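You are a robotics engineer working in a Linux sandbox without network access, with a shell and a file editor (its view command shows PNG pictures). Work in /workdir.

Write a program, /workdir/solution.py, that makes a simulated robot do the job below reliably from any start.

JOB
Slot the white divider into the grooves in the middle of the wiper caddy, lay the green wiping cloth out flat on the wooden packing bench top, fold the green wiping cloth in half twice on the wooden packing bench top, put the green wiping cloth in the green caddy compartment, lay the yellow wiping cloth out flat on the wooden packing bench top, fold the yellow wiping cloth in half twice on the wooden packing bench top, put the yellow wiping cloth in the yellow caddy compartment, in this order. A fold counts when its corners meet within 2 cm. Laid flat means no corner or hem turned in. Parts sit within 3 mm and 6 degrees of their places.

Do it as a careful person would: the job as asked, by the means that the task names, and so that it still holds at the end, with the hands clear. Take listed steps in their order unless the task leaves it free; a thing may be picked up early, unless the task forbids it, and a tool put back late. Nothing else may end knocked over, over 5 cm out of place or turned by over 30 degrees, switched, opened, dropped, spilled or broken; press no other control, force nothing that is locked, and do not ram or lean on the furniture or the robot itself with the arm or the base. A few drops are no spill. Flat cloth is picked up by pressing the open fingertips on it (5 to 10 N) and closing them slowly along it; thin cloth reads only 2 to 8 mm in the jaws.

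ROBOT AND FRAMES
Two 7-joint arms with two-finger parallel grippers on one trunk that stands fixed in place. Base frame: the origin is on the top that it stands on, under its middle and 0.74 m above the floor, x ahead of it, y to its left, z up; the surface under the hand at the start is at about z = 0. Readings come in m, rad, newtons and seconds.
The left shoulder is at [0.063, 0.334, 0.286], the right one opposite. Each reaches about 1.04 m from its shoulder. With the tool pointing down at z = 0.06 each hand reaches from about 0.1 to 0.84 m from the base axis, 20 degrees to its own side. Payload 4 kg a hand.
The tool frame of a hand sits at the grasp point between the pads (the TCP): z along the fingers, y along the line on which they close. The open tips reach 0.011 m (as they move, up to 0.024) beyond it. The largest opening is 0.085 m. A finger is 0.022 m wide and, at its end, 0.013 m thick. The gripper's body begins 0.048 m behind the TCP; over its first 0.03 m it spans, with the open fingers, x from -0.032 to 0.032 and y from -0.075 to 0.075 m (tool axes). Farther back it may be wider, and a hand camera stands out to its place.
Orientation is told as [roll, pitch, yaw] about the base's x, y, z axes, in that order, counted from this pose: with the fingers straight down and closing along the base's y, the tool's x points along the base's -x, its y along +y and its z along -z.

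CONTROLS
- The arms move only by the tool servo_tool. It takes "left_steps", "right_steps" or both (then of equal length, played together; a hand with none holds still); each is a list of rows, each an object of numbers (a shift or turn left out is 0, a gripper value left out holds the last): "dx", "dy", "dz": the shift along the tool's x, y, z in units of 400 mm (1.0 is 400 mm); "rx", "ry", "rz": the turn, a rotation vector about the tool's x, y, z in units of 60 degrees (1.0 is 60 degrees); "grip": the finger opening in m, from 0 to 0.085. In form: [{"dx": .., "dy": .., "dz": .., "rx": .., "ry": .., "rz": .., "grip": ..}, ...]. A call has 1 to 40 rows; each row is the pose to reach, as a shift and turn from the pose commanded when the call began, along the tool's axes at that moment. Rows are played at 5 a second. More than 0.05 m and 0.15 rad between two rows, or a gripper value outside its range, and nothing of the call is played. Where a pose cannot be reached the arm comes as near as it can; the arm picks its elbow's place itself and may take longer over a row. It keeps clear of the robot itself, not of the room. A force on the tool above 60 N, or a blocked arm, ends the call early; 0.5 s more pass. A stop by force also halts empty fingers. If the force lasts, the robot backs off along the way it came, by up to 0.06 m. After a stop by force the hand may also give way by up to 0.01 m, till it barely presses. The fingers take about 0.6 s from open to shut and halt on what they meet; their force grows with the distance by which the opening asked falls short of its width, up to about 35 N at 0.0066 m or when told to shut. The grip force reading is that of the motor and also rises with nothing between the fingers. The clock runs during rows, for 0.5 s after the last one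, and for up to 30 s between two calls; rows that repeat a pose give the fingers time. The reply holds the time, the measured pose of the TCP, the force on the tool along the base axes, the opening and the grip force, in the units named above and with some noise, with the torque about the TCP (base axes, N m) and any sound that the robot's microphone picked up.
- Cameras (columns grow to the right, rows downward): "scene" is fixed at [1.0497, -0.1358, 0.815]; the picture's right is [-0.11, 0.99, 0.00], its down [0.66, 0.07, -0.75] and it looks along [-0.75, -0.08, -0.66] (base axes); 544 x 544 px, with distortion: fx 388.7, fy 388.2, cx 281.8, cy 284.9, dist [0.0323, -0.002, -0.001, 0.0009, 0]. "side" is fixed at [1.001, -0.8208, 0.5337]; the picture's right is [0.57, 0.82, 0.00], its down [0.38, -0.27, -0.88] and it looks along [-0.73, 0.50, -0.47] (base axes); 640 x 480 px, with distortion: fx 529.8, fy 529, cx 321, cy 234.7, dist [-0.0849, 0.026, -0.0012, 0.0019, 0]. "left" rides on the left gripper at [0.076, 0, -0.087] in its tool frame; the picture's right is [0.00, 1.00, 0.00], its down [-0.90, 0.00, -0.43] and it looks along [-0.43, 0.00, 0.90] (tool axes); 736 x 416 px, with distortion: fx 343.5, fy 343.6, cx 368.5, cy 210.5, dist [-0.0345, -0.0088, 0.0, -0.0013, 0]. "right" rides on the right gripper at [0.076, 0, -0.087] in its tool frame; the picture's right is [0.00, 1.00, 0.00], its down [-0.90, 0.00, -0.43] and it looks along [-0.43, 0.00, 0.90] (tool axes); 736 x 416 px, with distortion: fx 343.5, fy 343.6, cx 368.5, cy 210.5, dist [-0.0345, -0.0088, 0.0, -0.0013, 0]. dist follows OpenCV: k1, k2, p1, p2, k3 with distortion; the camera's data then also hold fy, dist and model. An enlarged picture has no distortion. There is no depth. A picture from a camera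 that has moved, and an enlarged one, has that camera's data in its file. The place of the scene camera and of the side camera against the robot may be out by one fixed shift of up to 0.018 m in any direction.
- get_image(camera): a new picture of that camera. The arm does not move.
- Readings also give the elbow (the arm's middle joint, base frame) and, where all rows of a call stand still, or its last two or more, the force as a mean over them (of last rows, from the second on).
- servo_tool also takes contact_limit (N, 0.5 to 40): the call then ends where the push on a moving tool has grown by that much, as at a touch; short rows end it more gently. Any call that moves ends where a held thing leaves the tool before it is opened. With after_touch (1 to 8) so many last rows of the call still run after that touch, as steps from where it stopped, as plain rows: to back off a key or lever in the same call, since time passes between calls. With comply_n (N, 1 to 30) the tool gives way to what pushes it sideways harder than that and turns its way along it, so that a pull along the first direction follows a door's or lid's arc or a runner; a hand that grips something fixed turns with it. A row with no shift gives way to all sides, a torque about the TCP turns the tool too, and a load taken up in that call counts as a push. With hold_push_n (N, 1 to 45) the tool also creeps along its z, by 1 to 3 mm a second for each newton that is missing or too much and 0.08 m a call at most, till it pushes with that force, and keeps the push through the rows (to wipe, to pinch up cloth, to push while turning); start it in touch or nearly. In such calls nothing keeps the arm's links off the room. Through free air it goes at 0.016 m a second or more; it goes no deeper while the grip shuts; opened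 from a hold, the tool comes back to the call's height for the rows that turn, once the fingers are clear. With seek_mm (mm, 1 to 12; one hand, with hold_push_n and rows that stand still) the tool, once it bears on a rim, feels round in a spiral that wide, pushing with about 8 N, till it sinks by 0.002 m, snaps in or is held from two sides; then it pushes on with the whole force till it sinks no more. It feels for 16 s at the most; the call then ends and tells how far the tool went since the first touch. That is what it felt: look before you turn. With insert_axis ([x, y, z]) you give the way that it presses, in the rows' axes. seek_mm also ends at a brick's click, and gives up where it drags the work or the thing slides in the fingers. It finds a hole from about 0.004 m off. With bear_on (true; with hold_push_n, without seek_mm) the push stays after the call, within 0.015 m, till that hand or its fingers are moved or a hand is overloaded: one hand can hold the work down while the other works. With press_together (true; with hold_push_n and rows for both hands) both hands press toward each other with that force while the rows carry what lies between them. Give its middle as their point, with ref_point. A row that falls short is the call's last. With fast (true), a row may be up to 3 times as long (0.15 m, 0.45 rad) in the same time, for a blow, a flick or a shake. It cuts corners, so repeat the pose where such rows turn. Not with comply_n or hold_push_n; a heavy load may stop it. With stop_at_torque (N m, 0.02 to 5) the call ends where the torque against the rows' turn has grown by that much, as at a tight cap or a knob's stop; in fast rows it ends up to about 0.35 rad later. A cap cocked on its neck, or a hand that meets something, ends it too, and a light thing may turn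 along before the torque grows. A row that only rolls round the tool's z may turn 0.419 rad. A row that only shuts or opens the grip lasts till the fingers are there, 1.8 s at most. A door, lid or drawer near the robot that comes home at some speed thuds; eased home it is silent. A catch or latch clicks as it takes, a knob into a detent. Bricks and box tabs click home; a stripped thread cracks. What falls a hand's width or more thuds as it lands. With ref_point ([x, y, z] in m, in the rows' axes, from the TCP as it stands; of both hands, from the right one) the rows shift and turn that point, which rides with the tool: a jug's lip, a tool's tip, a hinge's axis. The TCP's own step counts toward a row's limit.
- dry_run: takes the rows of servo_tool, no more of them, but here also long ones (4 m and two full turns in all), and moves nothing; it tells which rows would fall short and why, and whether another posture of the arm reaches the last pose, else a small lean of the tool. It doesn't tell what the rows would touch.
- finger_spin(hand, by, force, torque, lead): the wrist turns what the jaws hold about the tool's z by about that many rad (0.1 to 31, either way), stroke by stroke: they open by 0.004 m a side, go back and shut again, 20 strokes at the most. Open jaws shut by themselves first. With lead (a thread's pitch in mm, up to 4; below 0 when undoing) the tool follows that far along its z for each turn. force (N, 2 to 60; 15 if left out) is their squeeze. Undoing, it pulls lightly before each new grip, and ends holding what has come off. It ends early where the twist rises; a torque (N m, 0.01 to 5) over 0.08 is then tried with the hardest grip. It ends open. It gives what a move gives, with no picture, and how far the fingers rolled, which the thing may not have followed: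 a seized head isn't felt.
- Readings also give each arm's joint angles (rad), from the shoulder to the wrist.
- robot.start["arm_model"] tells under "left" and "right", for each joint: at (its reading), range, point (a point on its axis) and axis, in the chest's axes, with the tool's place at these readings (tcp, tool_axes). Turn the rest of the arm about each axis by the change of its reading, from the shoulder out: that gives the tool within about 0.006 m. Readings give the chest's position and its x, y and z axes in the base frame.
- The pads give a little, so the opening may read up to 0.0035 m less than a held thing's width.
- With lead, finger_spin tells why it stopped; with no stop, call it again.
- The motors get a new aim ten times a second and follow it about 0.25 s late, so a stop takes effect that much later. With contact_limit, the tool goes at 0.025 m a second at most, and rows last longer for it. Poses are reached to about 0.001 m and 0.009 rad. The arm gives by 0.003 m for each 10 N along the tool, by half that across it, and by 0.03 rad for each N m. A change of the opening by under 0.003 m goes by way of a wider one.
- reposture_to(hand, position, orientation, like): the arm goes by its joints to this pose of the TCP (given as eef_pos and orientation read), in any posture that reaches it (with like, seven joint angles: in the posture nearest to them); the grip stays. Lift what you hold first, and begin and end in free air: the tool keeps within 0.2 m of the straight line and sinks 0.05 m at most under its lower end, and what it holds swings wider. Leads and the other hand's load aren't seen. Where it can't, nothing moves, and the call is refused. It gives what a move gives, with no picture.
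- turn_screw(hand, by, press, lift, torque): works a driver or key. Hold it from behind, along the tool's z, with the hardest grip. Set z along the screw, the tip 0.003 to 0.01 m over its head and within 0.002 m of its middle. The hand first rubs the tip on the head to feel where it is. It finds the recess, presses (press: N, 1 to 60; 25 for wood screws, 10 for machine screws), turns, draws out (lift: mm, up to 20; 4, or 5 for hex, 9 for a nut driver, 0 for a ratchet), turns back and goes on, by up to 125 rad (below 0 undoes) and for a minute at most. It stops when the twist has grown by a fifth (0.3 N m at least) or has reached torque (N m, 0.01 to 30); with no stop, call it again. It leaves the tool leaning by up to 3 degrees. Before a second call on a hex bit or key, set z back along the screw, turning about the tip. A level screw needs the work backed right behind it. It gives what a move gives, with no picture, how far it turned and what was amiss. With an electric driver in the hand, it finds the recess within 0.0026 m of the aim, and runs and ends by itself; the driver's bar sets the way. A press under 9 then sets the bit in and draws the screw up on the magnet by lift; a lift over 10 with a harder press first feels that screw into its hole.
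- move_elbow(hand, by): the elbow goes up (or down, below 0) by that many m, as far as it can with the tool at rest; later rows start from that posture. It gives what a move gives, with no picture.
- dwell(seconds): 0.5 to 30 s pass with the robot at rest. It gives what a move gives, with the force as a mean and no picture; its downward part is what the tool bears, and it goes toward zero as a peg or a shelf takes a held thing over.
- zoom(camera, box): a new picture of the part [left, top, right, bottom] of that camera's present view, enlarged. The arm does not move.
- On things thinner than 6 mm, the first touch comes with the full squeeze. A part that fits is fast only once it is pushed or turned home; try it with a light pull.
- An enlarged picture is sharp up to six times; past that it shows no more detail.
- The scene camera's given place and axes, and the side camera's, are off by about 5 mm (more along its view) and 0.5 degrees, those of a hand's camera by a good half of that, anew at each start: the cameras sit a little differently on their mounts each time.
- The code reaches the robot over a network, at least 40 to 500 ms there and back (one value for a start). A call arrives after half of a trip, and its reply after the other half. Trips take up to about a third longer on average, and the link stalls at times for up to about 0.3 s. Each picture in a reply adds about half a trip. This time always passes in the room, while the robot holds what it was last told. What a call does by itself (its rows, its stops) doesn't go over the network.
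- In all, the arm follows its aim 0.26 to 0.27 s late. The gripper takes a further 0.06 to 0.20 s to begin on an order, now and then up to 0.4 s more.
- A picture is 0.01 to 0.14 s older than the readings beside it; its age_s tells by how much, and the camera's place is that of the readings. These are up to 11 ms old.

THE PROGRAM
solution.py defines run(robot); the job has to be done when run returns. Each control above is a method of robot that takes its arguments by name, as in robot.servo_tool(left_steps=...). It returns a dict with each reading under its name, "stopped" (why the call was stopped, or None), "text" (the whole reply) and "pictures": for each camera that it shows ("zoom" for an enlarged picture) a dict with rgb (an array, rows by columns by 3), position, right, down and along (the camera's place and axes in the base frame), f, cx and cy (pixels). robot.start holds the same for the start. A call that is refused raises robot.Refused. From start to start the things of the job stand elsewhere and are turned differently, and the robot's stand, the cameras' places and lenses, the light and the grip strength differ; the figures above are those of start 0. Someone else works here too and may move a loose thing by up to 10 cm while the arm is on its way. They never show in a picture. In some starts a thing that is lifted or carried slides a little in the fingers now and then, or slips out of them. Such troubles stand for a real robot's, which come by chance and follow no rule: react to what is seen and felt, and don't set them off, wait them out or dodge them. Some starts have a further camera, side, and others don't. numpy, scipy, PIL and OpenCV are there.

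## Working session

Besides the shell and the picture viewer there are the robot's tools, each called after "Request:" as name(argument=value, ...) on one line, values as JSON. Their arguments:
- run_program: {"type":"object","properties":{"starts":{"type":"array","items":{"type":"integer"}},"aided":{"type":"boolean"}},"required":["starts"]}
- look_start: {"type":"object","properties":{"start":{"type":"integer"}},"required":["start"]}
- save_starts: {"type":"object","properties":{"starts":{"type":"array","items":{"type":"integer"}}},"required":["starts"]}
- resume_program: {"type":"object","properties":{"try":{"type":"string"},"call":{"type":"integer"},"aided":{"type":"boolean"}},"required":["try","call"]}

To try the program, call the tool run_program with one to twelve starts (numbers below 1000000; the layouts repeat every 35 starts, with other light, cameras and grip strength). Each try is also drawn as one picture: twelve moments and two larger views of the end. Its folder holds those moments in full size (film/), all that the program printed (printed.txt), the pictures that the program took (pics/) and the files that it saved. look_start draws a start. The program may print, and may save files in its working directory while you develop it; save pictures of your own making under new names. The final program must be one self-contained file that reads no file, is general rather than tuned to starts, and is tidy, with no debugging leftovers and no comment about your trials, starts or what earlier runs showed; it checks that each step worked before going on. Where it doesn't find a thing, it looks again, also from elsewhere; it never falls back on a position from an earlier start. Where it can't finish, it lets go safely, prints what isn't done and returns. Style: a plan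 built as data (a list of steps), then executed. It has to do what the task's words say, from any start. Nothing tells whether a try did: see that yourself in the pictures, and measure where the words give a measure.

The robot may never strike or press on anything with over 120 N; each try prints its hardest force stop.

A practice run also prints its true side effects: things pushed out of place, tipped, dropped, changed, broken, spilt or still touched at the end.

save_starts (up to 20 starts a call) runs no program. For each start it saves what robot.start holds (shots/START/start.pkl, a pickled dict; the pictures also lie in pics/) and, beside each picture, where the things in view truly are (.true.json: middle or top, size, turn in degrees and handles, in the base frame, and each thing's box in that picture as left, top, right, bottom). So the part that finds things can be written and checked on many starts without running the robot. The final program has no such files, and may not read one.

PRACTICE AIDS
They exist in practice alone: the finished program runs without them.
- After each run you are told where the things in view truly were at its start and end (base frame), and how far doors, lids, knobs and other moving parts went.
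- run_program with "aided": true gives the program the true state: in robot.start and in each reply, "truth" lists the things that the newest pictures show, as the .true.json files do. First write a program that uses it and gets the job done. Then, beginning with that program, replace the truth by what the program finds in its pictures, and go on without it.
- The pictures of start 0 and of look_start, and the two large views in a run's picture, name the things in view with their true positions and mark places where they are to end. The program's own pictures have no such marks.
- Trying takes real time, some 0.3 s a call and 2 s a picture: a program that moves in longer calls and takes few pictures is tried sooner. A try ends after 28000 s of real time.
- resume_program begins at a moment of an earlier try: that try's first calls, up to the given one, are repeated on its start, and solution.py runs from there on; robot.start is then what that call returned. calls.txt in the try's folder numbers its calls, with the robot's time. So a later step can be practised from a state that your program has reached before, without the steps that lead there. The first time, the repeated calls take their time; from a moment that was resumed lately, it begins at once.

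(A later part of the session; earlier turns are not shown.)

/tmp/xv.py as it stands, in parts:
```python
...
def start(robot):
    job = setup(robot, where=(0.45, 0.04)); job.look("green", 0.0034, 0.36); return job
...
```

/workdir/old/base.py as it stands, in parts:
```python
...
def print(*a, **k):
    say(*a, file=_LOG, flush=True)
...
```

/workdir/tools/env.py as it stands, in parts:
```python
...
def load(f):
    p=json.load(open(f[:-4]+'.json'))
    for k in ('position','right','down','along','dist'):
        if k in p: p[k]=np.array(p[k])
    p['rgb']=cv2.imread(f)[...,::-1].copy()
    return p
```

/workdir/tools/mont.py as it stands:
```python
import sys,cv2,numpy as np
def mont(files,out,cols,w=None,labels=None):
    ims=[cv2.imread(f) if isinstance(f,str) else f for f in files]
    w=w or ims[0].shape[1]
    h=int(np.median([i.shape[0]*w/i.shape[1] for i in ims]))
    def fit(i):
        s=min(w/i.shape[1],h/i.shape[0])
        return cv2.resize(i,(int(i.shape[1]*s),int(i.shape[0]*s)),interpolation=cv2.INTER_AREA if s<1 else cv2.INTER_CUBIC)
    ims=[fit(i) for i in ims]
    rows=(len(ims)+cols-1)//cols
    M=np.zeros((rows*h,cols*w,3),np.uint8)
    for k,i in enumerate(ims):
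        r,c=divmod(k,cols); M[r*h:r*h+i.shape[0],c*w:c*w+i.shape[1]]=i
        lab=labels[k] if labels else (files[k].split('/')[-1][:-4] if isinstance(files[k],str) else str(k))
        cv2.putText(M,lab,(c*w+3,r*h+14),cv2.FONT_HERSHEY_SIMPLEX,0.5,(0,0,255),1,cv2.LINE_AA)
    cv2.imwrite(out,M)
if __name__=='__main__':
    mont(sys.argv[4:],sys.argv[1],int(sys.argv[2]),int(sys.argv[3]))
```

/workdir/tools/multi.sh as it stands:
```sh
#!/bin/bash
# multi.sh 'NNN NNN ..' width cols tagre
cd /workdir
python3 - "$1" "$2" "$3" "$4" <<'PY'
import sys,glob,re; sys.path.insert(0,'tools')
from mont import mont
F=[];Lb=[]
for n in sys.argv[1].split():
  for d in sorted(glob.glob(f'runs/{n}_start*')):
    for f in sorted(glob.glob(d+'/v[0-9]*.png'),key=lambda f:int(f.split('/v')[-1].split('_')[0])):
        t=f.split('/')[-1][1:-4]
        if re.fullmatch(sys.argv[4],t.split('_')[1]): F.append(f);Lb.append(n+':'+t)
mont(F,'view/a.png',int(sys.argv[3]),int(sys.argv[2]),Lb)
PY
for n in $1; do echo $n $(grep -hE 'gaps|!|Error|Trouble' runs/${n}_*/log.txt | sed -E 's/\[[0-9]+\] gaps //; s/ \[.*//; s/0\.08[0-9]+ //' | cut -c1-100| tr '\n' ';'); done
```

Request:
resume_program(try="048_start8", call=56)

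```text
start 8: the program ran to its end; ended at 192 s after 36 calls; force stops 0; side effects: none; picture: runs/103_start8/film.png
truly, at the start (base frame, m): white divider middle [0.415, 0.525, 0.018], turned 48.0 degrees; green wiping cloth middle [0.404, -0.317, 0.016]; wooden packing bench top top [0.17, 0.175, 0.0], turned -90.0 degrees; green caddy compartment top [0.44, 0.315, 0.004], turned 90.0 degrees; yellow wiping cloth middle [0.132, -0.185, 0.021]; yellow caddy compartment top [0.25, 0.315, 0.004], turned 90.0 degrees; wiper caddy middle [0.345, 0.315, 0.02], turned 90.0 degrees
truly, at the end (base frame, m): white divider middle [0.415, 0.525, 0.018], turned 48.0 degrees; green wiping cloth middle [0.45, 0.15, 0.007]; wooden packing bench top top [0.17, 0.175, 0.0], turned -90.0 degrees; green caddy compartment top [0.439, 0.359, 0.004], turned 90.0 degrees; yellow wiping cloth middle [0.132, -0.185, 0.021]; yellow caddy compartment top [0.249, 0.358, 0.004], turned 90.0 degrees; wiper caddy middle [0.344, 0.358, 0.02], turned 90.0 degrees
```

```bash
cd /workdir; cat runs/103_start8/log.txt | cut -c1-170; tools/multi.sh '103' 300 5 '.*' >/dev/null
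```

```text
[134] look 1 g area 0.504 at [0.45, 0.043] flaws [0.8, 1.9, 2.1, 2.4] hems [2.3] box [0.138, 0.274] misfit [0.004, 0.006] relief 0.08
[145] gaps m 0.15 lean 0.033 cmd 0.0362
[154] gaps clasp 0.0045 4.7
[155] gaps 0.0016 0.0045 4.7 6.4
[156] gaps 0.0016 0.0045 4.6 6.0
[158] gaps 0.0017 0.0045 4.2 2.8
[159] gaps 0.0028 0.0037 3.4 0.6
[161] gaps 0.0072 0.0037 4.0 -0.4
[162] gaps 0.0169 0.0037 3.5 0.1
[171] gaps m 0.04 lean 0.023 cmd 0.0244
[177] gaps clasp 0.0105 30.9
[178] gaps off 0.0099 29.0
[180] gaps apex 0.0099 29.9
[182] gaps placed 0.0085 24.2
[190] look 7 g area 0.337 at [0.45, 0.151] flaws [1.5, 2.8, 4.7, 5.1] hems [8.6] box [0.145, 0.2] misfit [0.035, 0.048] relief 0.61
[190] STACK size [0.145, 0.2] gap 0.0 misfit [0.035, 0.048] relief 0.614
```

View /workdir/view/a.png

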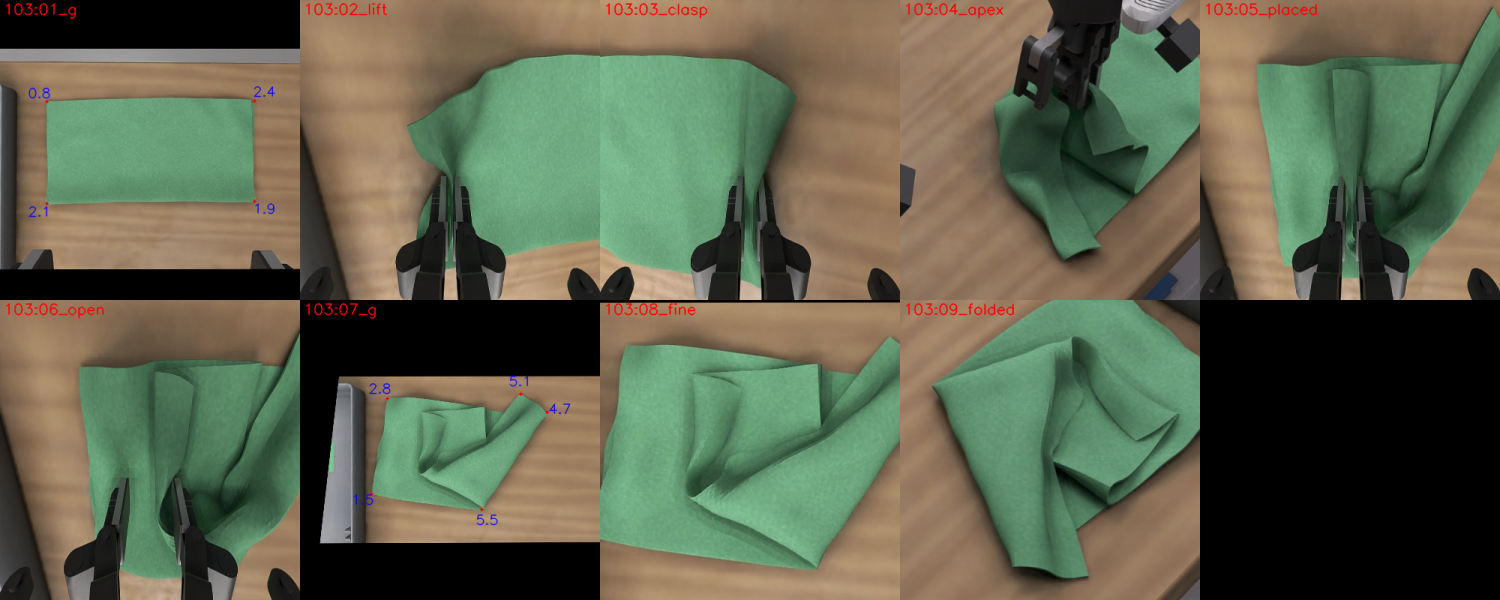

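```bash
cd /workdir
python3 - <<'EOF'
import json,glob,pickle
from PIL import Image
a=Image.open('start0/pics/000_side.png'); b=Image.open('start0/pics/000_scene.png')
im=Image.new('RGB',(1184,544)); im.paste(a,(0,0)); im.paste(b,(640,0)); im.save('view/a.png')
f=sorted(glob.glob('shots/0/pics/*scene*.true.json'))
for t in json.load(open(f[0])) if isinstance(json.load(open(f[0])),list) else json.load(open(f[0])).get('things',[]):
    if 'bench' in t['name'] or 'caddy' in t['name']: print(t)
s=pickle.load(open('shots/0/start.pkl','rb'))
print([np for np in [j['range'] for j in s['arm_model']['left']['joints']]] if 'joints' in s['arm_model']['left'] else s['arm_model']['left'])
EOF
grep -h "edge" runs/0[4-9]*_start*/log.txt | grep caddy | sed -E 's/.*caddy //; s/bias.*//' | sort | uniq | head -30
```

```text
{'name': 'wooden packing bench top', 'top': [0.17, -0.225, 0.0], 'size': [1.23, 0.78], 'yaw': -90.0}
{'name': 'green caddy compartment', 'top': [0.44, -0.085, 0.004], 'size': [0.178, 0.174], 'yaw': 90.0}
{'name': 'yellow caddy compartment', 'top': [0.25, -0.085, 0.004], 'size': [0.178, 0.174], 'yaw': 90.0}
{'name': 'wiper caddy', 'centre': [0.345, -0.085, 0.02], 'size': [0.186, 0.372, 0.04], 'yaw': 90.0, 'tilt': 0, 'foot_top_z': [0.0, 0.04], 'box': [293, 282, 375, 404]}
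{'at': [0.62099, 0.76393, -0.06597, 0.78767, 0.04555, 1.59069, 2.474], 'range': [[-3.05433, 3.05433], [-2.19911, 2.19911], [-3.05433, 3.05433], [0.03491, 2.53073], [-3.05433, 3.05433], [-2.04204, 2.04204], [-3.05433, 3.05433]], 'point': [[0.06, 0.33, -0.1283], [0.0631, 0.3344, 0.0], [0.1852, 0.2549, 0.152], [0.2996, 0.1652, 0.3042], [0.4593, 0.0312, 0.3087], [0.5424, -0.0345, 0.3108], [0.5423, -0.0347, 0.1434]], 'axis': [[0.0, 0.0, -1.0], [0.5818, 0.8134, 0.0], [0.5626, -0.4024, 0.7221], [0.6192, 0.7839, -0.0456], [0.7851, -0.619, 0.0203], [0.6191, 0.7853, 0.0], [0.0003, -0.0002, -1.0]], 'slides': [False, False, False, False, False, False, False], 'tcp': [0.5424, -0.0347, 0.0013], 'tool_axes': [[-1.0, 0.0, -0.0003], [0.0, 1.0, -0.0002], [0.0003, -0.0002, -1.0]]}
[0.344, 0.316] -0.005 edge 0.557 [0.397, 0.04] 0.967 
[0.345, -0.084] -0.001 edge 0.554 [0.394, 0.191] 0.965 
[0.345, -0.084] -0.002 edge 0.554 [0.394, 0.191] 0.966 
[0.345, -0.085] -0.001 edge 0.554 [0.394, 0.191] 0.965 
[0.345, -0.085] 0.001 edge 0.558 [0.398, 0.19] 0.97 
[0.345, -0.086] 0.001 edge 0.56 [0.4, 0.189] 0.971 
[0.345, 0.314] 0.003 edge 0.559 [0.399, 0.039] 0.963 
[0.346, -0.084] 0.001 edge 0.556 [0.396, 0.191] 0.977 
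[0.346, -0.084] 0.001 edge 0.557 [0.397, 0.191] 0.977 
[0.346, -0.085] -0.003 edge 0.555 [0.395, 0.191] 0.971 
```

View /workdir/view/a.png

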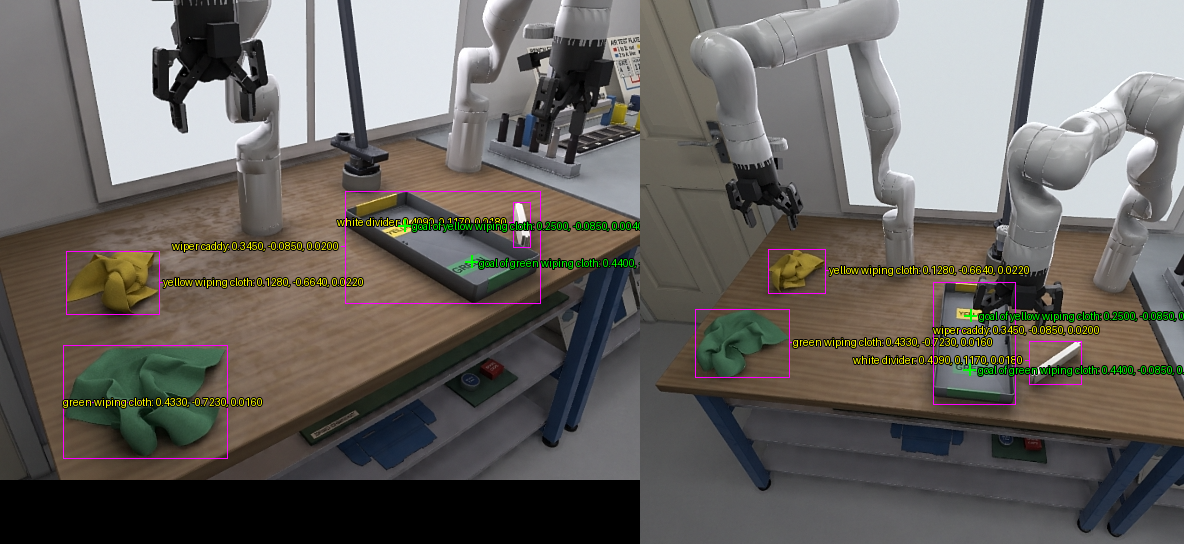

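```bash
cd /workdir; wc -l src/*; cat src/a_core.py
```

```text
  284 src/a_core.py
  343 src/b_vision.py
  561 src/c_job.py
   36 src/d_plan.py
   61 src/z_dev.py
 1285 total
"""Slots the divider into the wiper caddy, then lays out, folds and stows the green and the yellow cloth."""
from contextlib import suppress

import cv2
import numpy as np
from scipy import ndimage
from scipy.spatial.transform import Rotation as Rot

HANDS = ("left", "right")
SHOULDER = {"left": np.array([0.06, 0.33, 0.286]), "right": np.array([0.06, -0.33, 0.286])}
FINGERS_DOWN = np.diag([-1.0, 1.0, -1.0])
UP = np.array([0.0, 0.0, 1.0])
TIP = 0.024                                    # shut fingertips beyond the TCP
WRIST = 0.31 + TIP                             # wrist joint behind the fingertips
UPPER_ARM, FOREARM = 0.421, 0.314
CAMERA = np.array([0.076, 0.0, -0.087 - TIP])  # hand camera from the fingertips, tool axes
CAMERA_ROOM = 0.16                             # between two hands with a camera between them
BOX = [118, 0, 618, 283]                       # the part of a hand camera's picture that is free of the fingers
CLOSE_BOX = [258, 33, 478, 253]                # the part that a folded cloth fills
WIDE = 0.085
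EMPTY = 0.0007                                 # shut jaws that read less hold nothing

CADDY = np.array([0.372, 0.186])
RIM = 0.04
DIVIDER = np.array([0.178, 0.016, 0.036])
SIDE = 0.274                                   # of a cloth
PINCH = 0.042                                  # opening with which cloth is pinched
LAYER = 0.00105                                # thickness of the cloth under a fingertip
END_BITE, FOLD_BITE = 0.04, 0.06               # cloth pushed up between the fingers: at a strip's end, at a stack's last fold
PUSH = 8                                       # of the fingertips on cloth, in N
YIELD = 0.08                                   # of a hand that presses, in rad for each N m
CORNER_GAPS = (0.012, 0.018)                   # that the first and the second fold may show
INSET = np.array([0.013, 0.028])               # of a pinch from a corner: along the hem, and across it
ROUNDS = 14                                    # of unfolding, at most
WOOD = np.array([-0.19, 0.25])                 # chroma of the bench top


class Trouble(Exception):
    """A step did not work out."""


# ---------------------------------------------------------------- geometry

def unit(v):
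    return np.asarray(v, float) / max(np.linalg.norm(v), 1e-12)


def distance(a, b):
    return float(np.linalg.norm(np.asarray(a) - b))


def heading(v):
    return float(np.arctan2(v[1], v[0]))


def along(angle):
    return np.array([np.cos(angle), np.sin(angle)])


def at(xy, z=0.0):
    return np.array([xy[0], xy[1], z], float)


def wrap(angle, period=2 * np.pi):
    return (angle + period / 2) % period - period / 2


def cross(a, b):
    return a[..., 0] * b[..., 1] - a[..., 1] * b[..., 0]


def turned(angle):
    return Rot.from_rotvec([0, 0, angle]).as_matrix()


def bearing(hand, p):
    return heading(np.asarray(p)[:2] - SHOULDER[hand][:2])


class Pose:
    """The place of the shut fingertips. They point down, are turned by yaw, then lean toward `lean` by its length."""

    def __init__(self, p, yaw, lean=(0.0, 0.0)):
        self.p, self.yaw, self.lean = np.array(p, float), float(yaw), np.array(lean, float)
        self.R = Rot.from_rotvec([self.lean[1], -self.lean[0], 0]).as_matrix() @ turned(self.yaw) @ FINGERS_DOWN
        self.tcp = self.p - TIP * self.R[:, 2]

    @staticmethod
    def of(tcp, R, near):
        lean = unit(R[:2, 2]) * np.arccos(np.clip(-R[2, 2], -1, 1))
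        upright = Rot.from_rotvec([-lean[1], lean[0], 0]).as_matrix() @ R @ FINGERS_DOWN
        return Pose(tcp + TIP * R[:, 2], near + wrap(heading(upright[:, 0]) - near), lean)

    def to(self, p):
        return Pose(p, self.yaw, self.lean)

    def by(self, shift):
        return self.to(self.p + shift)

    def mix(self, other, s):
        return Pose(*(a + s * (b - a) for a, b in ((self.p, other.p), (self.yaw, other.yaw), (self.lean, other.lean))))

    def angle_to(self, other):
        return float(Rot.from_matrix(self.R.T @ other.R).magnitude())


def stretch(hand, pose):
    """How far the wrist is from the shoulder."""
    return distance(pose.p - WRIST * pose.R[:, 2], SHOULDER[hand])


def within_reach(hand, pose):
    """The pose, leaned out or in just so far that the wrist is in the arm's range."""
    out = along(bearing(hand, pose.p))
    for extra in sorted(np.arange(-1.2, 1.2, 0.02), key=abs):
        trial = Pose(pose.p, pose.yaw, pose.lean + extra * out)
        if 0.253 < stretch(hand, trial) < 0.71:
            return trial
    return pose


def jaw_yaw(hand, p, closing, near=None):
    """Of the two yaws that close the jaws along that heading, the one that suits the wrist."""
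    near = bearing(hand, p) + np.pi if near is None else near
    return near + wrap(closing + np.pi / 2 - near, np.pi)


def splay(places):
    """Leans for hands at those places: where they are close together, they lean apart to make room for a camera."""
    if len(places) == 1:
        return {h: np.zeros(2) for h in places}
    line = (places["left"] - places["right"])[:2]
    need = np.clip((CAMERA_ROOM - np.linalg.norm(line)) / 0.12, 0, 0.66)
    right = max(need / 2, min(need, 0.2))
    return {"left": -unit(line) * (need - right), "right": unit(line) * right}


def shortfall(opening):
    """How far open fingertips stay behind shut ones."""
    return float(np.interp(opening, [0, 0.03, 0.05, 0.07, 0.085], [0, 0.0005, 0.003, 0.0075, 0.013]))


def overhead(hand, xy, height, facing):
    """The pose that has the hand's camera at that height over xy, the top of its picture toward `facing`.
    Near the trunk the camera stays farther ahead and looks back."""
    ahead = max((0.3 if abs(xy[1] - SHOULDER[hand][1]) < 0.25 else 0.2) - xy[0], 0)
    pose = Pose(at(xy, height) + (ahead, 0, 0), facing + np.pi, along(facing) * 0.24 - (np.arctan2(ahead, height), 0))
    return within_reach(hand, pose.by(-pose.R @ CAMERA))


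def hand_outline(pose, opening):
    """The outermost points of fingers, gripper body and camera."""
    sizes = ((0.011, opening / 2 + 0.013, 0), (0.018, opening / 2 + 0.025, -0.04), (0.032, 0.075, -0.072))
    points = [(a * x, b * y, z) for x, y, z in sizes for a in (1, -1) for b in (1, -1)]
    points += [CAMERA + (0.02, b * 0.03, 0.015) for b in (1, -1)]
    return pose.p + np.array(points) @ pose.R.T


# ---------------------------------------------------------------- the robot

class Bot:
    """Moves the hands by poses in the base frame and takes corrected pictures."""

    def __init__(self, robot):
        self.robot, self.last = robot, robot.start
        self.aim, self.gains, self.bias = {}, {}, {}
        self.shut = set()
        for hand in HANDS:
            self.aim[hand] = self.pose(hand)

    def pose(self, hand):
        tcp = np.array(self.last[hand + "_eef_pos"], float)
        R = Rot.from_euler("xyz", self.last[hand + "_orientation"]).as_matrix() @ FINGERS_DOWN
        q = self.last[hand + "_joint angles"]
        roll = (q[6] + q[4] * np.cos(q[5])) * (1 if hand == "right" else -1)
        return Pose.of(tcp, R, self.aim[hand].yaw if hand in self.aim else bearing(hand, tcp) + np.pi + roll)

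    def gap(self, hand):
        return self.last[hand + "_finger_gap"]

    def holds(self, *hands):
        return all(hand in self.shut and self.gap(hand) > EMPTY for hand in hands)

    def rows(self, hand, path):
        start, rows = self.aim[hand], []
        for pose, opening in path:
            shift = start.R.T @ (pose.tcp - start.tcp) / 0.4
            turn = Rot.from_matrix(start.R.T @ pose.R).as_rotvec() / np.radians(60)
            rows.append(dict(zip(("dx", "dy", "dz", "rx", "ry", "rz"), map(float, (*shift, *turn)))))
            if opening is not None:
                rows[-1]["grip"] = float(np.clip(opening, 0, WIDE))
        return rows

    def lead_in(self, paths, longest):
        """The paths, with steps of no more than that many rows' length put before them from where the hands are."""
        n = int(max(max(distance(self.aim[h].tcp, paths[h][0][0].tcp) / 0.0495, self.aim[h].angle_to(paths[h][0][0]) / 0.148) for h in paths) / longest)
        return {h: [(self.aim[h].mix(path[0][0], k / (2 * n + 1)), path[0][1]) for k in range(1, 2 * n + 1)] + path for h, path in paths.items()}

    def play(self, paths, **options):
        """Plays lists of (pose, opening), one for each hand. Tells whether a touch that was asked for ended them."""
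        while any(paths.values()):
            paths, end = self.lead_in(paths, 3 if "fast" in options else 1), 1
            while all(end < min(len(path), 40) and self.aim[h].angle_to(path[end][0]) < 2.9 for h, path in paths.items()):
                end += 1
            try:
                self.last = self.robot.servo_tool(**{h + "_steps": self.rows(h, paths[h][:end]) for h in paths}, **options)
            except self.robot.Refused as refusal:
                raise Trouble(refusal) from refusal
            stopped, short = self.last["stopped"], False
            for hand in paths:
                (goal, opening), got = paths[hand][end - 1], self.pose(hand)
                miss, twist = distance(got.p, goal.p), got.angle_to(goal)
                self.aim[hand] = got
                short |= not options and (miss > 0.025 or twist > 0.2)
                if opening is not None:
                    (self.shut.discard if opening else self.shut.add)(hand)
                if (stopped and "contact_limit" not in options) or (not options and (miss > 0.012 or twist > 0.08)):  # dev
                    note(self, f"  !{hand} p={r3(got.p)} miss={miss:.3f} {twist:.2f} f={self.last[hand + '_ft_force']} gap={self.gap(hand)} q={np.round(self.last[hand + '_joint angles'], 2).tolist()} {stopped}")  # dev
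            lost = bool(stopped) and "left the tool" in stopped
            if lost and not self.shut & set(paths):
                end = 1 + min(range(end), key=lambda k: sum(distance(paths[h][k][0].p, self.aim[h].p) for h in paths))
            elif stopped and not lost and "contact_limit" in options:
                return True
            elif stopped or short:
                raise Trouble(stopped or "an arm fell short of its pose")
            paths = {h: path[end:] for h, path in paths.items()}
        return False

    def move(self, *legs, step=0.044, hold=0, **options):
        """Goes straight from leg to leg. A leg maps hands to a pose, or to a pose and an opening."""
        now = {h: self.aim[h] for h in HANDS if any(h in leg for leg in legs)}
        paths = {h: [] for h in now}
        for leg in legs:
            goals = {h: leg.get(h, now[h]) for h in now}
            goals = {h: g if isinstance(g, tuple) else (g, None) for h, g in goals.items()}
            n = 1
            for h, (goal, _) in goals.items():
                turn = np.hypot(goal.yaw - now[h].yaw, distance(goal.lean, now[h].lean))
                n = max(n, int(np.ceil(max(distance(goal.p, now[h].p) / step, turn / 0.14))))
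            while any(now[h].mix(g, k / n).angle_to(now[h].mix(g, (k + 1) / n)) > 0.145
                      for h, (g, _) in goals.items() for k in range(n)):
                n += 1
            for h, (goal, opening) in goals.items():
                paths[h] += [(now[h].mix(goal, (k + 1) / n), opening) for k in range(n)]
                now[h] = goal
        return self.play({h: path + path[-1:] * hold for h, path in paths.items()}, **options)

    def grip(self, opening, *hands):
        self.move({h: (self.aim[h], opening) for h in hands})

    def rise(self, height, *hands):
        self.move({h: within_reach(h, self.aim[h].by(UP * max(height - self.aim[h].p[2], 0))) for h in hands})

    def settle(self, hand):
        """Brings an elbow that has wandered sideways back over its arm."""
        q, pose = np.array(self.last[hand + "_joint angles"]), self.pose(hand)
        if abs(q[2]) < 0.5:
            return
        wrist = pose.p - WRIST * pose.R[:, 2] - SHOULDER[hand]
        span = np.linalg.norm(wrist)
        lift = np.arccos(wrist[2] / span) - np.arccos(np.clip((UPPER_ARM ** 2 + span ** 2 - FOREARM ** 2) / (2 * UPPER_ARM * span), -1, 1))
        swing = heading(wrist) * (1 if hand == "right" else -1)
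        like = [swing, lift, 0, q[3], 0, np.pi - lift - q[3], q[6] + q[4] * np.cos(q[5])]
        try:
            self.last = self.robot.reposture_to(hand=hand, position=self.last[hand + "_eef_pos"],
                                                orientation=self.last[hand + "_orientation"], like=list(map(float, like)))
            self.aim[hand] = self.pose(hand)
        except self.robot.Refused:
            self.last = self.robot.move_elbow(hand=hand, by=0.2)
        note(self, "settle", hand, np.round(q, 1).tolist(), np.round(like, 1).tolist(), np.round(self.last[hand + "_joint angles"], 1).tolist())  # dev

    def picture(self, camera, box=None):
        if box is None:
            pic = self.robot.get_image(camera=camera)["pictures"][camera]
        else:
            pic = self.robot.zoom(camera=camera, box=box)["pictures"]["zoom"]
        return {**pic, "rgb": (pic["rgb"] * self.gains.get(camera, 1)).astype(np.uint8),
                "position": pic["position"] - self.bias.get(camera, np.zeros(3)) @ camera_axes(pic)}

    def calibrate(self, camera, pic, error):
        """Takes up a level error in what that picture showed."""
        self.bias[camera] = self.bias.get(camera, 0) + camera_axes(pic) @ at(error)
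```

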